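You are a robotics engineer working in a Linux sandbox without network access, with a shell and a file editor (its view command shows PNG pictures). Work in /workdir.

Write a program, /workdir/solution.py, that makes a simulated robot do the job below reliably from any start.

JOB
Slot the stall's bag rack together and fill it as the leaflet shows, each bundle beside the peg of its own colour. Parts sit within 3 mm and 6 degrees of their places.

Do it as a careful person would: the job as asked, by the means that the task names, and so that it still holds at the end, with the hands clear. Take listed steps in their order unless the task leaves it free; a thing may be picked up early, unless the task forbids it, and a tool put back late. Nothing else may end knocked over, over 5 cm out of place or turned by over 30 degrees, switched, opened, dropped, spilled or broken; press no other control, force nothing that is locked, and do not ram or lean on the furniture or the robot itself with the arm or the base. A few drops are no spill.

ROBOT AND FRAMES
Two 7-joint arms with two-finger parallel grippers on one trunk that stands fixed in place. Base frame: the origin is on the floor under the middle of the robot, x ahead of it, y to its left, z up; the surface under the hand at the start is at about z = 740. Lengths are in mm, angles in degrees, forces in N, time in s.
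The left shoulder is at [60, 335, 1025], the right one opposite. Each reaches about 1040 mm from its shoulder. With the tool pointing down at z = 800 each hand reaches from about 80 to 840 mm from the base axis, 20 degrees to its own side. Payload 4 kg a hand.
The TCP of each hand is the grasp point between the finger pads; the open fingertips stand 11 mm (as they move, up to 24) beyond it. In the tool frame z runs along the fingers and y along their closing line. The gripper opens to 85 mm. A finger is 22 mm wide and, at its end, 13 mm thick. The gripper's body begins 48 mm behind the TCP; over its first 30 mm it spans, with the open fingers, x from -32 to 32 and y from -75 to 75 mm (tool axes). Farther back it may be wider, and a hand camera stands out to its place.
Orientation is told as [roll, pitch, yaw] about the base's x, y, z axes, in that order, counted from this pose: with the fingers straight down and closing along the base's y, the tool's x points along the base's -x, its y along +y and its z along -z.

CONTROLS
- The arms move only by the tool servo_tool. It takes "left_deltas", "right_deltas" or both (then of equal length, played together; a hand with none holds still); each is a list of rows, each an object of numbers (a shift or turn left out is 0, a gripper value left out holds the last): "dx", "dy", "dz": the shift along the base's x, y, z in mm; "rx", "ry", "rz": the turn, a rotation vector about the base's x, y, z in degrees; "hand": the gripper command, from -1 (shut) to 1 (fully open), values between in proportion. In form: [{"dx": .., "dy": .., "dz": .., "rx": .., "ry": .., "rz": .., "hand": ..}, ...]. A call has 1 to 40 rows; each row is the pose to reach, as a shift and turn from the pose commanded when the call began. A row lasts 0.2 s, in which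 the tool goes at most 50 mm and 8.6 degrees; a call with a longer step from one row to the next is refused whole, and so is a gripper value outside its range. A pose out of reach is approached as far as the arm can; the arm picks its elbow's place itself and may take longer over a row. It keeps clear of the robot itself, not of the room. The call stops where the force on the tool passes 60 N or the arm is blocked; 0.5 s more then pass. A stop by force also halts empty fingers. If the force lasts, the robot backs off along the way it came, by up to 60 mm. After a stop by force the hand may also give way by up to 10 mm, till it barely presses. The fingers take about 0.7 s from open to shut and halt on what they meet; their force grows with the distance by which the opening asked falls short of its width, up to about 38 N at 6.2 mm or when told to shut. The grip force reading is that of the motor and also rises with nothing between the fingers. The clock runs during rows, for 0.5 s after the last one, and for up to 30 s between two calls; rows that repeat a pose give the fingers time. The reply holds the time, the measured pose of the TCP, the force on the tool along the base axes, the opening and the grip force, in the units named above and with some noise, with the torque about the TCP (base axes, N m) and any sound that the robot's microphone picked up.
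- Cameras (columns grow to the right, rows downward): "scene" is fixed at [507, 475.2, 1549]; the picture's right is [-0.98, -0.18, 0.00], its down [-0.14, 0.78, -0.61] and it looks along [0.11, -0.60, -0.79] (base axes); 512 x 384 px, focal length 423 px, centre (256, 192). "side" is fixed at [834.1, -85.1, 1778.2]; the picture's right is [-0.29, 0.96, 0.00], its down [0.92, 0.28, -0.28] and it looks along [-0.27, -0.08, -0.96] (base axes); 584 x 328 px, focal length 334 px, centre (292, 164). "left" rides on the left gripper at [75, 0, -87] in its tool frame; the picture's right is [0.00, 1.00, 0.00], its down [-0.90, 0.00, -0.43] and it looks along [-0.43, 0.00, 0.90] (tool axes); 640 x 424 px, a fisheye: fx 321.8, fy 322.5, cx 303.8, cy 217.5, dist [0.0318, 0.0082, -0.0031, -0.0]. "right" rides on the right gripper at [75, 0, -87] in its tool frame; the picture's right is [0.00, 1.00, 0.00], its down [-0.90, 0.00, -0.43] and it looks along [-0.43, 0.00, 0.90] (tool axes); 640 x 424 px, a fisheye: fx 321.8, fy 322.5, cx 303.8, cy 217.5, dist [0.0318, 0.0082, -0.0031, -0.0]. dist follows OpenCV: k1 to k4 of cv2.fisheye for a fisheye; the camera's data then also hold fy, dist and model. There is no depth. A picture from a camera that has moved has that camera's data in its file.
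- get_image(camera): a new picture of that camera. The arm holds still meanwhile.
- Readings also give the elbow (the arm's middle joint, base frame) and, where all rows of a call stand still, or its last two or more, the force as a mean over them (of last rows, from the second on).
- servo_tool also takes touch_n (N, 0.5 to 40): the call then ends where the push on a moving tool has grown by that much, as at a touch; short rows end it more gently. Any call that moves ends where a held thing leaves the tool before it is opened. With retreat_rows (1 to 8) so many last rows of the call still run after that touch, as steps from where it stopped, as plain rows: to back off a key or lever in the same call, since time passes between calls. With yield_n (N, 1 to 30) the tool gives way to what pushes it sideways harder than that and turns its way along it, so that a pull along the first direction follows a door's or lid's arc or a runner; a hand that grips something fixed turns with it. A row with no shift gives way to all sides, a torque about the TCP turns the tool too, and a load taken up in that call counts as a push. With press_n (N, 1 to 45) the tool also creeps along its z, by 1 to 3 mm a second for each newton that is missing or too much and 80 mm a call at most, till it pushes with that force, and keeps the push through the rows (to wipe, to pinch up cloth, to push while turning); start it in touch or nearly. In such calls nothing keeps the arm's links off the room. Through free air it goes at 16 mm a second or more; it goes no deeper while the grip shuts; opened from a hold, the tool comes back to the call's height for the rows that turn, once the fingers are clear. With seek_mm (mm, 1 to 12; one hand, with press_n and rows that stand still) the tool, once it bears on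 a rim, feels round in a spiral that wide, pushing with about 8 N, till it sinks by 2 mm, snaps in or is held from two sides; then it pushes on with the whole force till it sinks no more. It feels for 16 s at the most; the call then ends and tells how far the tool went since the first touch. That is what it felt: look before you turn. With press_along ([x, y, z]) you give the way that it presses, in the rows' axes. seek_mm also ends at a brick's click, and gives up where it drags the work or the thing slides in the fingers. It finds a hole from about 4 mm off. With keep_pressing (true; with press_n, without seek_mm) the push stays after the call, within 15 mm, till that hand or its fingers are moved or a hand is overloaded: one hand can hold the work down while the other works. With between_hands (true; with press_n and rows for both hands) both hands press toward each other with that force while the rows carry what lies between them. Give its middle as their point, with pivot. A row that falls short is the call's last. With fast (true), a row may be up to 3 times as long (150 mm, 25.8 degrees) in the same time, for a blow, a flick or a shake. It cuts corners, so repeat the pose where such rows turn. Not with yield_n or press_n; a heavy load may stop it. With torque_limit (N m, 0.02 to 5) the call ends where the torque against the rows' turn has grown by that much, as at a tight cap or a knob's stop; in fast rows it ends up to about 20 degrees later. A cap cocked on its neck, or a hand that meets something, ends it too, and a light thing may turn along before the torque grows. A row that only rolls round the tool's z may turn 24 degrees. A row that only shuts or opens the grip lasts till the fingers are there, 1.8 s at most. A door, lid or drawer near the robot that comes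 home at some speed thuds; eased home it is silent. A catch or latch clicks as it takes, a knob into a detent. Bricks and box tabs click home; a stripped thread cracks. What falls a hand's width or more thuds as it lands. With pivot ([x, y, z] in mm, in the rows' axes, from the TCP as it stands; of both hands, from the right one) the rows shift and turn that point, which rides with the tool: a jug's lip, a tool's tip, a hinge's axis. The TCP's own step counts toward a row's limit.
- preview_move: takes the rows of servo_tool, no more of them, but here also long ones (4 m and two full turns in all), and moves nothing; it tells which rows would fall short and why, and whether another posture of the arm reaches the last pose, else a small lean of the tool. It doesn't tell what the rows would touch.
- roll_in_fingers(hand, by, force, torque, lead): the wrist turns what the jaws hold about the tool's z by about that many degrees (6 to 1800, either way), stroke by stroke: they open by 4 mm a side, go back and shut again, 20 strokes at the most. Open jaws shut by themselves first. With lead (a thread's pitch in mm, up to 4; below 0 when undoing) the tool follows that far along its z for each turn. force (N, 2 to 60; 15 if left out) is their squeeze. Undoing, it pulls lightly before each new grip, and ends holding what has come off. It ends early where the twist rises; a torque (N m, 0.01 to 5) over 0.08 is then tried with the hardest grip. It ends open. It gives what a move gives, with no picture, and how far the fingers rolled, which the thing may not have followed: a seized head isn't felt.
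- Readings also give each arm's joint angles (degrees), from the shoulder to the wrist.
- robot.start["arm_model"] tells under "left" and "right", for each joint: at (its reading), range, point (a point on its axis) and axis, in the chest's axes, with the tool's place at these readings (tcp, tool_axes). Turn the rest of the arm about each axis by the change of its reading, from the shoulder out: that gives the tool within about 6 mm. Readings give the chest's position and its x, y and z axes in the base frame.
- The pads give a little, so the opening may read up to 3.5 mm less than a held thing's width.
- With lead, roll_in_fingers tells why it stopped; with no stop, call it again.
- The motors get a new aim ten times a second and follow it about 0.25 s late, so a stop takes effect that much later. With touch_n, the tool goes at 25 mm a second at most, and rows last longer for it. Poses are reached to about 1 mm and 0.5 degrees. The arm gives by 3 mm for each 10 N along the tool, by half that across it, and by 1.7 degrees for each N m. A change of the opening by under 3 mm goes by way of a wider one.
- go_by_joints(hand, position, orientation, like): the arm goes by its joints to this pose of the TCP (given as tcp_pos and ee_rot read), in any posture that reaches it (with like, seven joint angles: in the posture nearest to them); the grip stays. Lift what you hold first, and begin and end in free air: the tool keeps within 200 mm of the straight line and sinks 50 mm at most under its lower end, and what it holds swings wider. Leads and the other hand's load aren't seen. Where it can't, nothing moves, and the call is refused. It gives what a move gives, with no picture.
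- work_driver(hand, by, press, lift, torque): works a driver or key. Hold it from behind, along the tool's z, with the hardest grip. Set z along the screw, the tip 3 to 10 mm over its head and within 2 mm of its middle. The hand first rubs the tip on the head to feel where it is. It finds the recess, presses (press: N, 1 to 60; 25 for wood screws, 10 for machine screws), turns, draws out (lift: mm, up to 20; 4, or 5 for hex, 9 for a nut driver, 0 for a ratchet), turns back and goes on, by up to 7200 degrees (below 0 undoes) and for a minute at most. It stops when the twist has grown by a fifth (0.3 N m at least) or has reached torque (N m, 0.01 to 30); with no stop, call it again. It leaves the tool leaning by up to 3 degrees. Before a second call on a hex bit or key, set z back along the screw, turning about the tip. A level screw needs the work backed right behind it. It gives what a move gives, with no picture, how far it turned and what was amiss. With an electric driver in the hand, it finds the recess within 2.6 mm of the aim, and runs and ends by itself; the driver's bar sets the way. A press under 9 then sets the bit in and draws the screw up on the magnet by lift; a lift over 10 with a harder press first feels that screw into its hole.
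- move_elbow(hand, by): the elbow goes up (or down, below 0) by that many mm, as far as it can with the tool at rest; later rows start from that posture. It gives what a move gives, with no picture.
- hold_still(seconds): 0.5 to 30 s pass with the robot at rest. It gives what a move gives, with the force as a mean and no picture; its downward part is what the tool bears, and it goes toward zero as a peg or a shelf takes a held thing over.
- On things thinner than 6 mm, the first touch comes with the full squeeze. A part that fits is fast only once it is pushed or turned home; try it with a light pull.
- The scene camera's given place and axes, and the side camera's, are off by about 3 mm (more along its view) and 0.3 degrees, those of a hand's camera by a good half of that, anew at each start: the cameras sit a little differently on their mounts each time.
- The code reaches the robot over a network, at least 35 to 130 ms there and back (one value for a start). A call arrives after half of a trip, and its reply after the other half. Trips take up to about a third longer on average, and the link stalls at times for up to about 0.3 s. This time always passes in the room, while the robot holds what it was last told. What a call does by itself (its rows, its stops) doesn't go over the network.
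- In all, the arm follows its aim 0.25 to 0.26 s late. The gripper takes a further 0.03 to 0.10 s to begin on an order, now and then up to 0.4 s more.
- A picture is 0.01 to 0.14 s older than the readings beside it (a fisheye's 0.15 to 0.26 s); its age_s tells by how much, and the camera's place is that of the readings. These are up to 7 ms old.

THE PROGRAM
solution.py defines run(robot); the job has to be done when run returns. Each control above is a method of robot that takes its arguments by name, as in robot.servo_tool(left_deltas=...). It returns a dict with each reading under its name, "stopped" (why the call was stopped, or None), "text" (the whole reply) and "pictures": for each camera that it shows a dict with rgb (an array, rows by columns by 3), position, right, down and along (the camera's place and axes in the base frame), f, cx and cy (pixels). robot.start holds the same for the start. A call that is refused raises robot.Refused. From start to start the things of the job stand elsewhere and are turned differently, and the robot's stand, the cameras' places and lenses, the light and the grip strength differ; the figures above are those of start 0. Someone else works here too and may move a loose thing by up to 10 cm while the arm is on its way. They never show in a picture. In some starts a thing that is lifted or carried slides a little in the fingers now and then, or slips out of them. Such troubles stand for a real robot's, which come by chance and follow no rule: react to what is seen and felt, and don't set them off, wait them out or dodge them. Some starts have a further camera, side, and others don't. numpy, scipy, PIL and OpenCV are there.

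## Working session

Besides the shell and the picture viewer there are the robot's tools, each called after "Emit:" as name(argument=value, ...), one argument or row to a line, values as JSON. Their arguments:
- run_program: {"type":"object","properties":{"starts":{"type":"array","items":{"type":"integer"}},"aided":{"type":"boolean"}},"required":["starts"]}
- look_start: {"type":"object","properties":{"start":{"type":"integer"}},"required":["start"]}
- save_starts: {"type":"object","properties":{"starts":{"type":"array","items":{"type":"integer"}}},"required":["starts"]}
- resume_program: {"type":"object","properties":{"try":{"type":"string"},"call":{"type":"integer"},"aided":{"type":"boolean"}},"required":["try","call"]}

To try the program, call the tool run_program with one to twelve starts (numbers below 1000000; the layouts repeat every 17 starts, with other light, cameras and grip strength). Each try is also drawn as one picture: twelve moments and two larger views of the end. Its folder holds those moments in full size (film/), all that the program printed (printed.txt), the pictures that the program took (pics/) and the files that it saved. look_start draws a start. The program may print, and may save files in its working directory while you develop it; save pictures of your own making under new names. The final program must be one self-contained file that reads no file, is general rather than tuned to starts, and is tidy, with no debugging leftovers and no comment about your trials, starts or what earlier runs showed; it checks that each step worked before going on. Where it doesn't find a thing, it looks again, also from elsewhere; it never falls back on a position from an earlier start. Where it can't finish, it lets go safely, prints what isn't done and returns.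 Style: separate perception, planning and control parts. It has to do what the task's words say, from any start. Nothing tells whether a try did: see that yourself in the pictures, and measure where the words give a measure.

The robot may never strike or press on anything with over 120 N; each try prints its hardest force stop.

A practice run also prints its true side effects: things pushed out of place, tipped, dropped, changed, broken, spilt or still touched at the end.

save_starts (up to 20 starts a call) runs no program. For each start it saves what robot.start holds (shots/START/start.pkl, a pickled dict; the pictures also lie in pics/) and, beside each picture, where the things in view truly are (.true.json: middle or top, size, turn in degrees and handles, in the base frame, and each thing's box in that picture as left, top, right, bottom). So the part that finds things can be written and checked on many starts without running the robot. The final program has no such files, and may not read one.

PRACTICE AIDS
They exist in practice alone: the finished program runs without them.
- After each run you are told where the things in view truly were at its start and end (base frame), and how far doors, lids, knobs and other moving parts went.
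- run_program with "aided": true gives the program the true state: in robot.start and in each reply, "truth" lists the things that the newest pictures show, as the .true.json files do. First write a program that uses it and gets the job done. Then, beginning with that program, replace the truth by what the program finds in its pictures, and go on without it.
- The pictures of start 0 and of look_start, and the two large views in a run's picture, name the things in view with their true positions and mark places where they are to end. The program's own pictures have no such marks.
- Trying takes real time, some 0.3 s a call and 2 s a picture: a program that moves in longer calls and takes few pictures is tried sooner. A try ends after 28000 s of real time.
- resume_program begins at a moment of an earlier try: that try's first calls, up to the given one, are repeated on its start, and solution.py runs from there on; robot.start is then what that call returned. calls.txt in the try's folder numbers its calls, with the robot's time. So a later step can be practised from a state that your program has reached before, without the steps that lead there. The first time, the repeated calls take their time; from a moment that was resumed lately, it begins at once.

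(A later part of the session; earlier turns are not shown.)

Emit:
run_program(
  starts=[216,218,220,222,224,227],
  aided=false,
)

```text
start 216: the program ran to its end; ended at 2789 s after 961 calls; force stops 0; side effects: none; picture: runs/031_start216/film.png
truly, at the start (base frame, mm): rack base middle [427.0, -83.0, 751.0], turned -88.0 degrees; cross wall middle [310.0, 175.0, 778.0], turned -90.0 degrees; cross wall middle [350.0, 175.0, 778.0], turned -90.0 degrees; cross wall middle [390.0, 175.0, 778.0], turned -90.0 degrees; cross wall middle [430.0, 175.0, 778.0], turned -90.0 degrees; cross wall middle [470.0, 175.0, 778.0], turned -90.0 degrees; slotted side middle [510.0, 175.0, 780.0], turned -90.0 degrees; slotted side middle [550.0, 175.0, 780.0], turned -90.0 degrees; stall sign middle [592.0, 175.0, 781.0], turned -90.0 degrees; sign post middle [521.0, -270.0, 816.0], turned -90.0 degrees; sign post middle [573.0, -270.0, 816.0], turned -90.0 degrees; orange bag bundle middle [481.0, -439.0, 791.0], turned -73.0 degrees; orange marker peg middle [365.0, -270.0, 763.0], turned -90.0 degrees; purple bag bundle middle [333.0, -451.0, 791.0], turned 83.0 degrees; purple marker peg middle [459.0, -232.0, 749.0], turned 4.0 degrees; green bag bundle middle [665.0, -367.0, 791.0], turned 13.0 degrees
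truly, at the end (base frame, mm): rack base middle [454.0, -98.0, 751.0], turned -93.0 degrees; cross wall middle [310.0, 175.0, 778.0], turned -90.0 degrees; cross wall middle [350.0, 175.0, 778.0], turned -90.0 degrees; cross wall middle [720.0, 370.0, 772.0], turned 0.0 degrees; cross wall middle [430.0, 175.0, 778.0], turned -90.0 degrees; cross wall middle [693.0, -480.0, 772.0], turned 0.0 degrees; slotted side middle [442.0, -177.0, 765.0], turned 5.0 degrees; slotted side middle [446.0, 6.0, 782.0], turned 177.0 degrees; stall sign middle [592.0, 175.0, 781.0], turned -90.0 degrees; sign post middle [521.0, -270.0, 816.0], turned -90.0 degrees; sign post middle [573.0, -270.0, 816.0], turned -90.0 degrees; orange bag bundle middle [481.0, -439.0, 791.0], turned -73.0 degrees; orange marker peg middle [365.0, -270.0, 763.0], turned -90.0 degrees; purple bag bundle middle [333.0, -451.0, 791.0], turned 83.0 degrees; purple marker peg middle [418.0, -269.0, 763.0], turned 43.0 degrees; green bag bundle middle [665.0, -367.0, 791.0], turned 13.0 degrees
Setback: the rack is not where it was
Setback: the rack is not where it was
Setback: the rack is not where it was
Setback: the rack is not where it was
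Setback: the wall had to be laid down
Setback: the rack is not where it was
Setback: the rack is not where it was
Setback: the rack is not where it was
Setback: the rack is not where it was
Setback: the wall had to be laid down
Setback: the rack is not where it was
Setback: the rack is not where it was
Setback: the rack is not where it was
Setback: the rack is not where it was
Setback: the rack is not where it was
Setback: the rack is not where it was
Setback: the rack is not where it was
Setback: the wall had to be laid down
Setback: the rack is not where it was
Setback: the wall had to be laid down
Setback: the fingers met something on their way to the wall
Not done; not in the rack: wall, wall, wall, wall, wall, red peg, green peg, purple peg, orange peg, post, post, sign, red bundle, green bundle, purple bundle, orange bundle.

start 218: the program ran to its end; ended at 1548 s after 721 calls; force stops 0; side effects: none; picture: runs/031_start218/film.png
truly, at the start (base frame, mm): rack base middle [481.0, -38.0, 751.0], turned -90.0 degrees; cross wall middle [360.0, 225.0, 778.0], turned -90.0 degrees; cross wall middle [400.0, 225.0, 778.0], turned -90.0 degrees; cross wall middle [440.0, 225.0, 778.0], turned -90.0 degrees; cross wall middle [480.0, 225.0, 778.0], turned -90.0 degrees; cross wall middle [520.0, 224.0, 778.0], turned -91.0 degrees; slotted side middle [560.0, 225.0, 780.0], turned -90.0 degrees; slotted side middle [600.0, 225.0, 780.0], turned -90.0 degrees; stall sign middle [642.0, 225.0, 781.0], turned -90.0 degrees; sign post middle [571.0, -220.0, 816.0], turned -90.0 degrees; sign post middle [623.0, -220.0, 816.0], turned -90.0 degrees; orange bag bundle middle [519.0, -414.0, 791.0], turned 90.0 degrees; orange marker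 peg middle [423.0, -185.0, 757.0], turned -19.0 degrees; purple bag bundle middle [390.0, -403.0, 791.0], turned -95.0 degrees; purple marker peg middle [517.0, -183.0, 749.0], turned -1.0 degrees; green bag bundle middle [735.0, -316.0, 791.0], turned 102.0 degrees
truly, at the end (base frame, mm): rack base middle [481.0, -38.0, 751.0], turned -90.0 degrees; cross wall middle [372.0, -23.0, 794.0], turned 90.0 degrees; cross wall middle [420.0, -23.0, 794.0], turned -90.0 degrees; cross wall middle [468.0, -23.0, 794.0], turned 90.0 degrees; cross wall middle [516.0, -23.0, 794.0], turned -90.0 degrees; cross wall middle [564.0, -23.0, 794.0], turned 90.0 degrees; slotted side middle [468.0, -112.0, 782.0], turned 180.0 degrees; slotted side middle [468.0, 66.0, 782.0], turned 0.0 degrees; stall sign middle [599.0, -23.0, 885.0], turned 90.0 degrees; sign post middle [600.0, 37.0, 818.0], turned -90.0 degrees; sign post middle [600.0, -83.0, 818.0], turned -90.0 degrees; orange bag bundle middle [396.0, -22.0, 813.0], turned -90.0 degrees; orange marker peg middle [396.0, -145.0, 765.0], turned 161.0 degrees; purple bag bundle middle [444.0, -22.0, 813.0], turned 90.0 degrees; purple marker peg middle [444.0, -145.0, 765.0], turned -6.0 degrees; green bag bundle middle [491.0, -23.0, 813.0], turned -90.0 degrees
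Setback: the purple peg had to be laid down
Setback: the purple peg could not be lifted
Done: the rack is built and filled.

start 220: the program ran to its end; ended at 1554 s after 728 calls; force stops 0; side effects: none; picture: runs/031_start220/film.png
truly, at the start (base frame, mm): rack base middle [431.0, -38.0, 751.0], turned -90.0 degrees; cross wall middle [310.0, 225.0, 778.0], turned -90.0 degrees; cross wall middle [350.0, 225.0, 778.0], turned -90.0 degrees; cross wall middle [390.0, 225.0, 778.0], turned -90.0 degrees; cross wall middle [430.0, 225.0, 778.0], turned -90.0 degrees; cross wall middle [470.0, 225.0, 778.0], turned -90.0 degrees; slotted side middle [510.0, 225.0, 780.0], turned -90.0 degrees; slotted side middle [550.0, 225.0, 780.0], turned -90.0 degrees; stall sign middle [592.0, 225.0, 781.0], turned -90.0 degrees; sign post middle [521.0, -220.0, 816.0], turned -90.0 degrees; sign post middle [573.0, -220.0, 816.0], turned -90.0 degrees; orange bag bundle middle [479.0, -355.0, 791.0], turned -90.0 degrees; orange marker peg middle [362.0, -180.0, 749.0], turned -4.0 degrees; purple bag bundle middle [325.0, -407.0, 791.0], turned -104.0 degrees; purple marker peg middle [462.0, -256.0, 752.0], turned -163.0 degrees; green bag bundle middle [680.0, -344.0, 791.0], turned -79.0 degrees
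truly, at the end (base frame, mm): rack base middle [431.0, -39.0, 751.0], turned -90.0 degrees; cross wall middle [322.0, -25.0, 794.0], turned 90.0 degrees; cross wall middle [370.0, -24.0, 794.0], turned -90.0 degrees; cross wall middle [418.0, -25.0, 794.0], turned -90.0 degrees; cross wall middle [466.0, -24.0, 794.0], turned -90.0 degrees; cross wall middle [514.0, -24.0, 794.0], turned -89.0 degrees; slotted side middle [419.0, -113.0, 782.0], turned 0.0 degrees; slotted side middle [418.0, 64.0, 782.0], turned 0.0 degrees; stall sign middle [550.0, -24.0, 885.0], turned -90.0 degrees; sign post middle [550.0, 36.0, 818.0], turned -89.0 degrees; sign post middle [551.0, -83.0, 818.0], turned -90.0 degrees; orange bag bundle middle [347.0, -25.0, 813.0], turned 90.0 degrees; orange marker peg middle [346.0, -147.0, 765.0], turned 66.0 degrees; purple bag bundle middle [395.0, -24.0, 813.0], turned 90.0 degrees; purple marker peg middle [395.0, -147.0, 765.0], turned -156.0 degrees; green bag bundle middle [442.0, -22.0, 813.0], turned 90.0 degrees
Setback: the purple peg seems to have turned
Setback: the orange peg had to be laid down
Done: the rack is built and filled.

start 222: the program ran to its end; ended at 1275 s after 623 calls; force stops 0; side effects: none; picture: runs/031_start222/film.png
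truly, at the start (base frame, mm): rack base middle [610.0, 58.0, 751.0], turned -90.0 degrees; cross wall middle [460.0, 325.0, 778.0], turned -90.0 degrees; cross wall middle [500.0, 325.0, 778.0], turned -90.0 degrees; cross wall middle [540.0, 325.0, 778.0], turned -90.0 degrees; cross wall middle [580.0, 325.0, 778.0], turned -90.0 degrees; cross wall middle [620.0, 314.0, 778.0], turned -90.0 degrees; slotted side middle [660.0, 325.0, 780.0], turned -90.0 degrees; slotted side middle [700.0, 325.0, 780.0], turned -90.0 degrees; stall sign middle [742.0, 325.0, 781.0], turned -90.0 degrees; sign post middle [671.0, -120.0, 816.0], turned -90.0 degrees; sign post middle [723.0, -120.0, 816.0], turned -90.0 degrees; orange bag bundle middle [629.0, -330.0, 791.0], turned -96.0 degrees; orange marker peg middle [500.0, -161.0, 749.0], turned -144.0 degrees; purple bag bundle middle [473.0, -255.0, 791.0], turned -90.0 degrees; purple marker peg middle [641.0, -197.0, 757.0], turned 123.0 degrees; green bag bundle middle [805.0, -259.0, 791.0], turned -133.0 degrees
truly, at the end (base frame, mm): rack base middle [606.0, 57.0, 751.0], turned -90.0 degrees; cross wall middle [641.0, 72.0, 794.0], turned -90.0 degrees; cross wall middle [545.0, 72.0, 794.0], turned -90.0 degrees; cross wall middle [497.0, 71.0, 794.0], turned 90.0 degrees; cross wall middle [593.0, 72.0, 794.0], turned 90.0 degrees; cross wall middle [689.0, 72.0, 794.0], turned 90.0 degrees; slotted side middle [593.0, -17.0, 782.0], turned -180.0 degrees; slotted side middle [592.0, 160.0, 782.0], turned -180.0 degrees; stall sign middle [725.0, 72.0, 885.0], turned -90.0 degrees; sign post middle [725.0, 132.0, 818.0], turned -90.0 degrees; sign post middle [725.0, 12.0, 818.0], turned -90.0 degrees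; orange bag bundle middle [521.0, 72.0, 813.0], turned 90.0 degrees; orange marker peg middle [521.0, -50.0, 765.0], turned -58.0 degrees; purple bag bundle middle [568.0, 73.0, 813.0], turned 91.0 degrees; purple marker peg middle [570.0, -50.0, 765.0], turned -57.0 degrees; green bag bundle middle [616.0, 73.0, 813.0], turned -90.0 degrees
Setback: the fingers met something on their way to the purple peg
Done: the rack is built and filled.

start 224: the program ran to its end; ended at 1063 s after 530 calls; force stops 0; side effects: none; picture: runs/031_start224/film.png
truly, at the start (base frame, mm): rack base middle [533.0, 59.0, 751.0], turned -94.0 degrees; cross wall middle [410.0, 325.0, 778.0], turned -90.0 degrees; cross wall middle [450.0, 325.0, 778.0], turned -90.0 degrees; cross wall middle [490.0, 325.0, 778.0], turned -90.0 degrees; cross wall middle [530.0, 325.0, 778.0], turned -90.0 degrees; cross wall middle [570.0, 325.0, 778.0], turned -90.0 degrees; slotted side middle [610.0, 325.0, 780.0], turned -90.0 degrees; slotted side middle [650.0, 325.0, 780.0], turned -90.0 degrees; stall sign middle [692.0, 325.0, 781.0], turned -90.0 degrees; sign post middle [621.0, -120.0, 816.0], turned -90.0 degrees; sign post middle [673.0, -120.0, 816.0], turned -90.0 degrees; orange bag bundle middle [610.0, -249.0, 791.0], turned 36.0 degrees; orange marker peg middle [465.0, -120.0, 763.0], turned -90.0 degrees; purple bag bundle middle [423.0, -255.0, 791.0], turned -90.0 degrees; purple marker peg middle [569.0, -120.0, 763.0], turned -90.0 degrees; green bag bundle middle [784.0, -231.0, 791.0], turned -91.0 degrees
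truly, at the end (base frame, mm): rack base middle [532.0, 58.0, 751.0], turned -94.0 degrees; cross wall middle [520.0, 74.0, 794.0], turned 86.0 degrees; cross wall middle [568.0, 71.0, 794.0], turned -94.0 degrees; cross wall middle [425.0, 81.0, 794.0], turned 86.0 degrees; cross wall middle [472.0, 78.0, 794.0], turned -94.0 degrees; cross wall middle [616.0, 67.0, 794.0], turned 86.0 degrees; slotted side middle [527.0, 162.0, 782.0], turned 176.0 degrees; slotted side middle [514.0, -14.0, 782.0], turned 176.0 degrees; stall sign middle [652.0, 65.0, 885.0], turned 86.0 degrees; sign post middle [656.0, 124.0, 818.0], turned -94.0 degrees; sign post middle [648.0, 5.0, 818.0], turned -94.0 degrees; orange bag bundle middle [449.0, 81.0, 813.0], turned 86.0 degrees; orange marker peg middle [440.0, -42.0, 765.0], turned 57.0 degrees; purple bag bundle middle [498.0, 76.0, 813.0], turned 86.0 degrees; purple marker peg middle [488.0, -46.0, 765.0], turned -49.0 degrees; green bag bundle middle [544.0, 74.0, 813.0], turned -94.0 degrees
Done: the rack is built and filled.

start 227: the program ran to its end; ended at 1579 s after 722 calls; force stops 0; side effects: none; picture: runs/031_start227/film.png
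truly, at the start (base frame, mm): rack base middle [620.0, -88.0, 751.0], turned -90.0 degrees; cross wall middle [510.0, 175.0, 778.0], turned -90.0 degrees; cross wall middle [550.0, 175.0, 778.0], turned -90.0 degrees; cross wall middle [590.0, 175.0, 778.0], turned -90.0 degrees; cross wall middle [630.0, 175.0, 778.0], turned -90.0 degrees; cross wall middle [670.0, 175.0, 778.0], turned -90.0 degrees; slotted side middle [710.0, 175.0, 780.0], turned -90.0 degrees; slotted side middle [750.0, 175.0, 780.0], turned -90.0 degrees; stall sign middle [792.0, 175.0, 781.0], turned -90.0 degrees; sign post middle [721.0, -270.0, 816.0], turned -90.0 degrees; sign post middle [773.0, -270.0, 816.0], turned -90.0 degrees; orange bag bundle middle [705.0, -397.0, 791.0], turned -94.0 degrees; orange marker peg middle [565.0, -270.0, 763.0], turned -90.0 degrees; purple bag bundle middle [527.0, -395.0, 791.0], turned 104.0 degrees; purple marker peg middle [670.0, -232.0, 749.0], turned 1.0 degrees; green bag bundle middle [836.0, -359.0, 791.0], turned -165.0 degrees
truly, at the end (base frame, mm): rack base middle [620.0, -88.0, 751.0], turned -90.0 degrees; cross wall middle [655.0, -73.0, 794.0], turned -90.0 degrees; cross wall middle [703.0, -73.0, 794.0], turned -90.0 degrees; cross wall middle [511.0, -72.0, 794.0], turned -90.0 degrees; cross wall middle [607.0, -73.0, 794.0], turned -90.0 degrees; cross wall middle [558.0, -73.0, 794.0], turned -90.0 degrees; slotted side middle [606.0, -161.0, 782.0], turned 0.0 degrees; slotted side middle [607.0, 16.0, 782.0], turned 180.0 degrees; stall sign middle [738.0, -73.0, 885.0], turned -90.0 degrees; sign post middle [738.0, -13.0, 818.0], turned -90.0 degrees; sign post middle [738.0, -133.0, 818.0], turned -90.0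 degrees; orange bag bundle middle [535.0, -73.0, 813.0], turned 90.0 degrees; orange marker peg middle [535.0, -194.0, 765.0], turned -45.0 degrees; purple bag bundle middle [583.0, -72.0, 813.0], turned -90.0 degrees; purple marker peg middle [583.0, -195.0, 765.0], turned -58.0 degrees; green bag bundle middle [632.0, -72.0, 813.0], turned -90.0 degrees
Setback: the purple peg had to be laid down
Setback: the side is not where it was put
Setback: the green bundle slipped out
Done: the rack is built and filled.
```

```bash
cd /workdir; grep -h "real " runs/026_*/dbg.txt; for d in runs/030_* runs/031_*; do echo $d $(wc -l < $d/calls.txt) $(stat -c %y $d/pics/000_left.png | cut -c12-19) $(stat -c %y $d/film.png | cut -c12-19); done; cmp solution.py runs/031_start224/solution.py && echo same
python3 - <<'E'
import cv2,glob,numpy as np
ims=[]
for s in (218,220,222,224,227):
    im=cv2.imread(f'runs/031_start{s}/film.png')[600:]; ims.append(im)
fs=[sorted(glob.glob(f'runs/031_start{s}/film/*.png'))[-1] for s in (218,220,222,224,227,216)]
ims=[cv2.resize(cv2.imread(f),(640,480)) for f in fs]
cv2.imwrite('v/ends.png',np.vstack([np.hstack(ims[:3]),np.hstack(ims[3:])]))
E
```

```text
[635] real 1464 cpu 306 calls 636
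[622] real 1521 cpu 349 calls 623
[650] real 1444 cpu 279 calls 651
[519] real 1156 cpu 179 calls 520
[653] real 1407 cpu 257 calls 654
[539] real 1210 cpu 208 calls 540
[585] real 1373 cpu 299 calls 586
runs/030_start204 574 00:00:00 00:00:00
runs/030_start206 515 00:00:00 00:00:00
runs/030_start208 745 00:00:00 00:00:00
runs/030_start209 541 00:00:00 00:00:00
runs/030_start211 627 00:00:00 00:00:00
runs/030_start212 644 00:00:00 00:00:00
runs/030_start214 984 00:00:00 00:00:00
runs/031_start216 961 00:00:00 00:00:00
runs/031_start218 721 00:00:00 00:00:00
runs/031_start220 728 00:00:00 00:00:00
runs/031_start222 623 00:00:00 00:00:00
runs/031_start224 530 00:00:00 00:00:00
runs/031_start227 722 00:00:00 00:00:00
same
```

View /workdir/runs/031_start216/film.png

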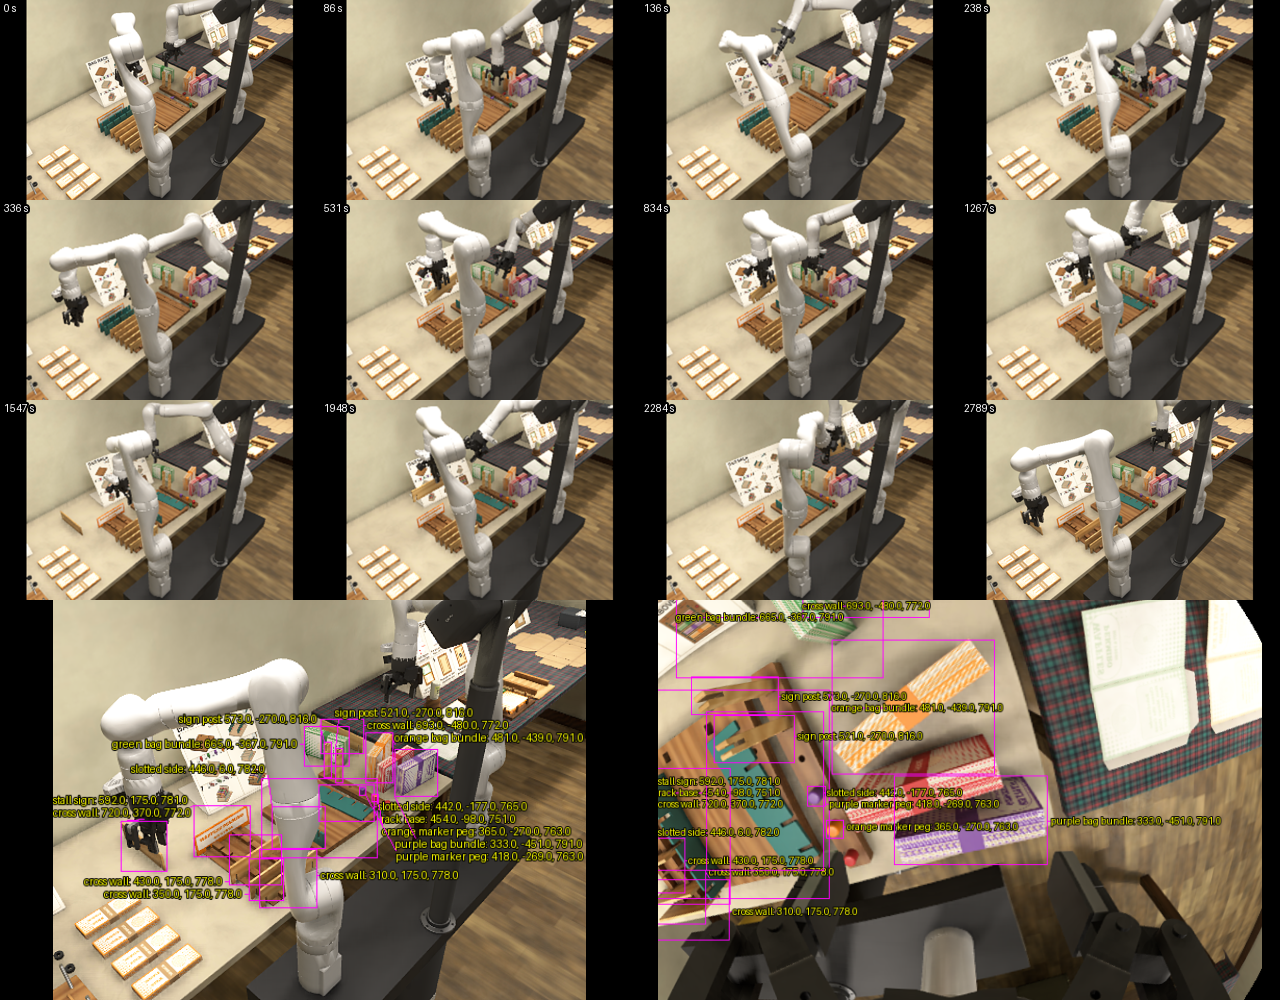

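View /workdir/v/ends.png

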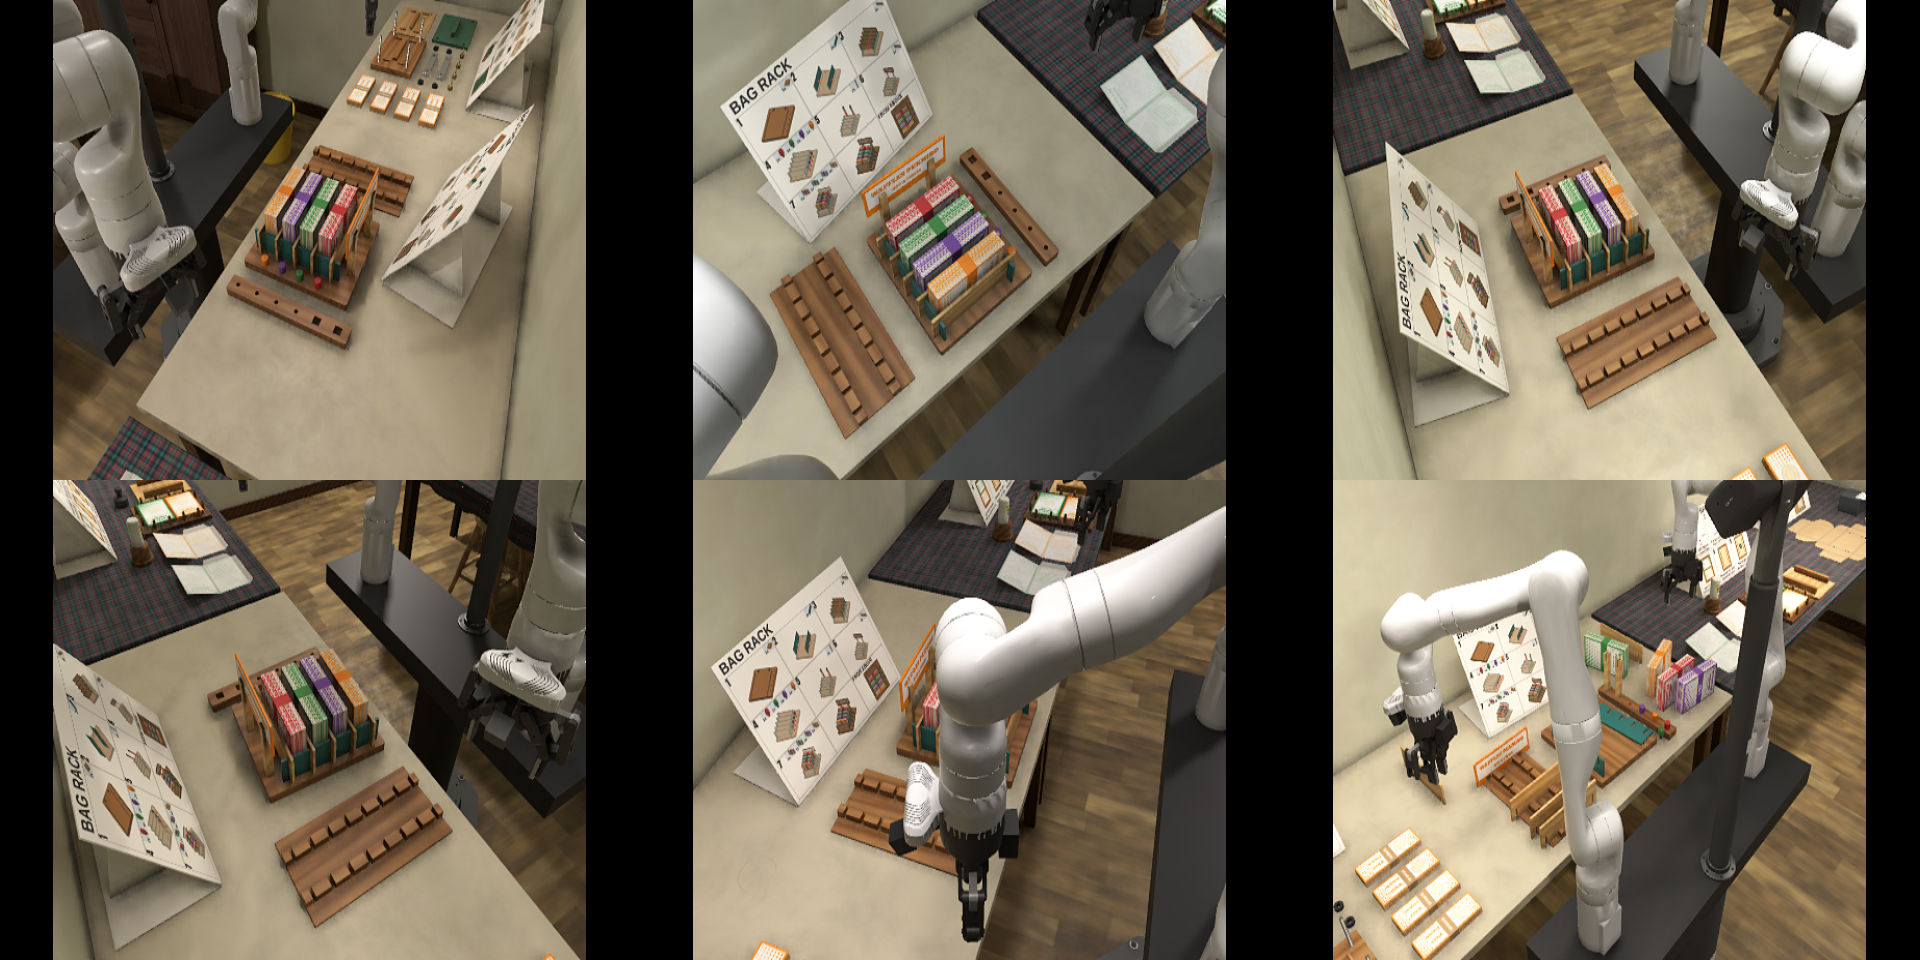

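```bash
cd /workdir; python3 - <<'E'
import cv2,glob,numpy as np
ims=[]
for r in ('031_start218','031_start220','031_start222','031_start224','031_start227','030_start209','030_start211','030_start212'):
    fs=sorted([f for f in glob.glob(f'runs/{r}/pics/*.png')],key=lambda f:int(f.split('/')[-1].split('_')[0]))
    im=cv2.imread(fs[-3]); cv2.putText(im,r[-3:],(8,30),0,1,(0,255,255),2); ims.append(cv2.resize(im,(600,398)))
ims.append(np.zeros_like(ims[0]))
cv2.imwrite('v/ends2.png',np.vstack([np.hstack(ims[i:i+3]) for i in (0,3,6)]))
E
cmp solution.py runs/031_start227/solution.py && echo same
```

```text
same
```

View /workdir/v/ends2.png

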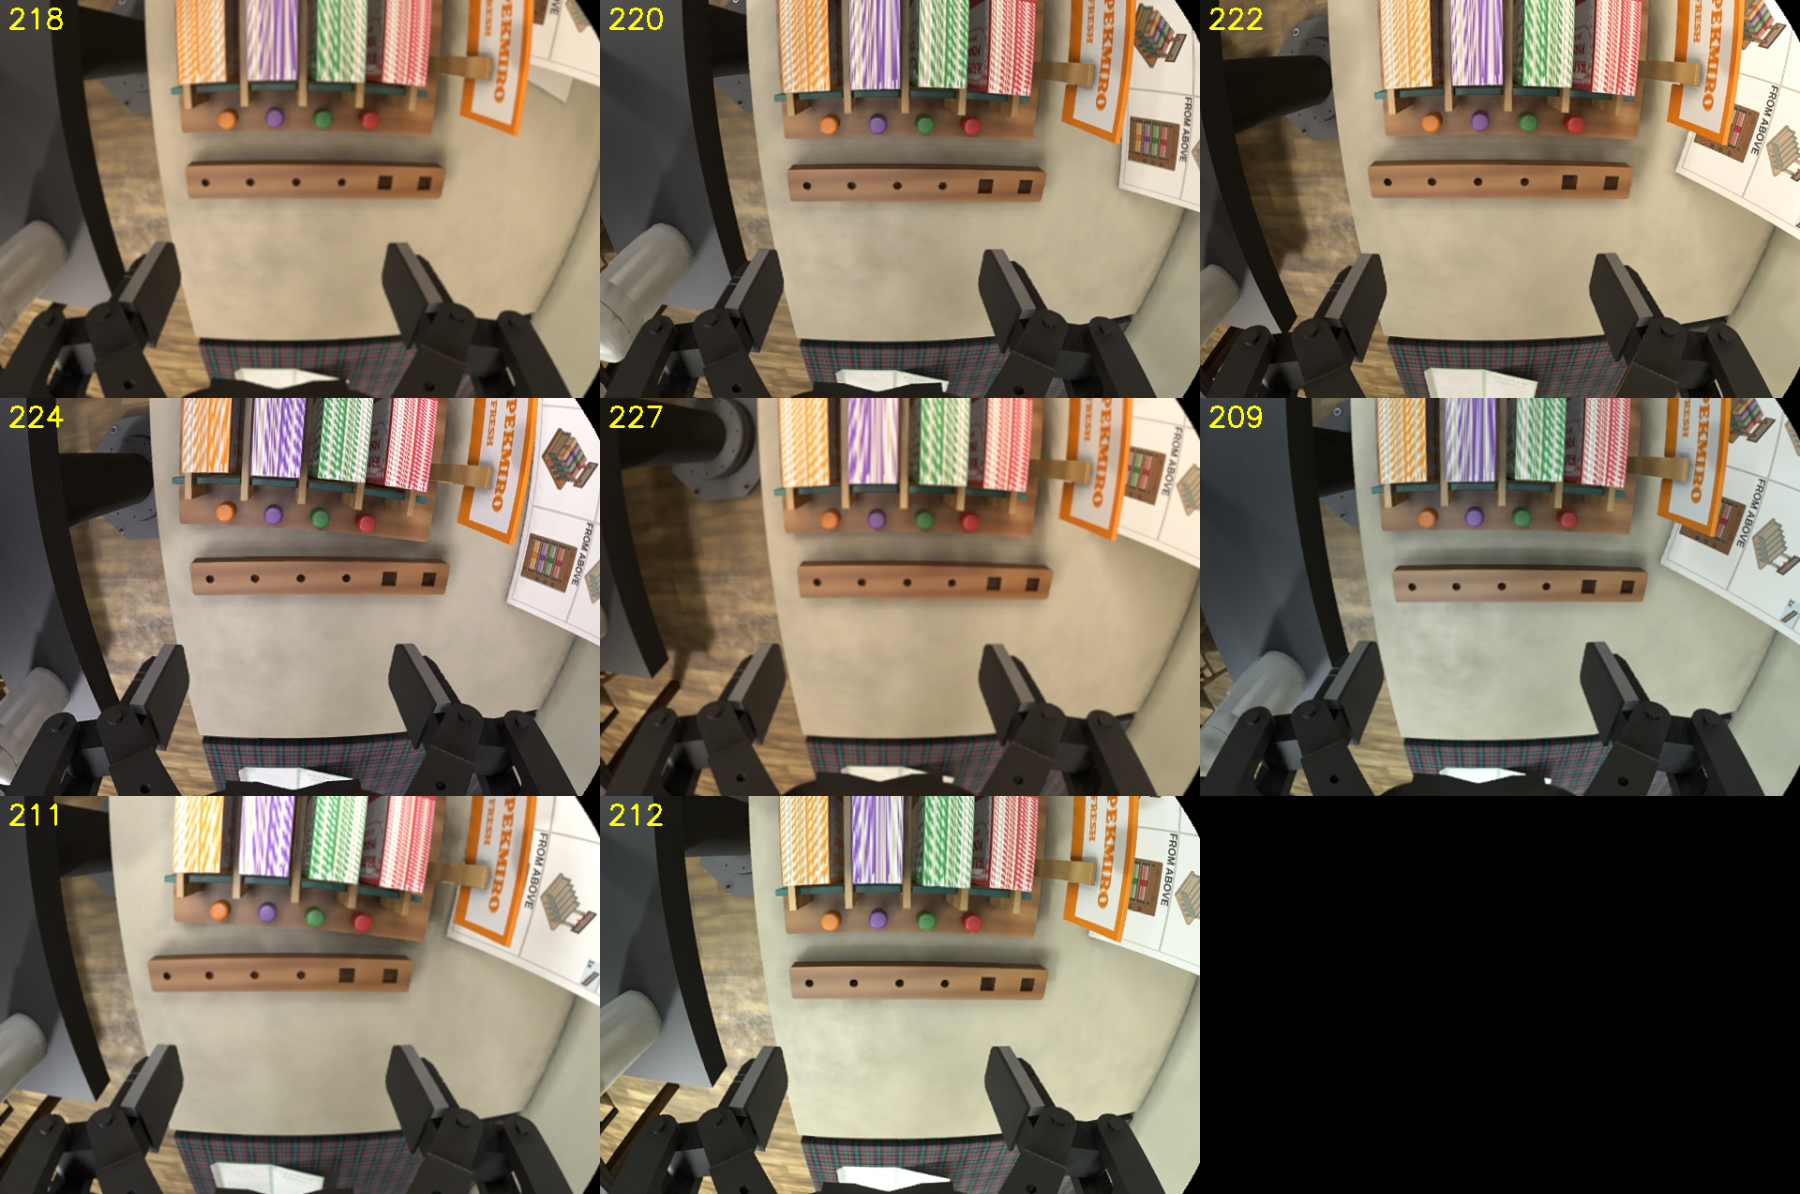

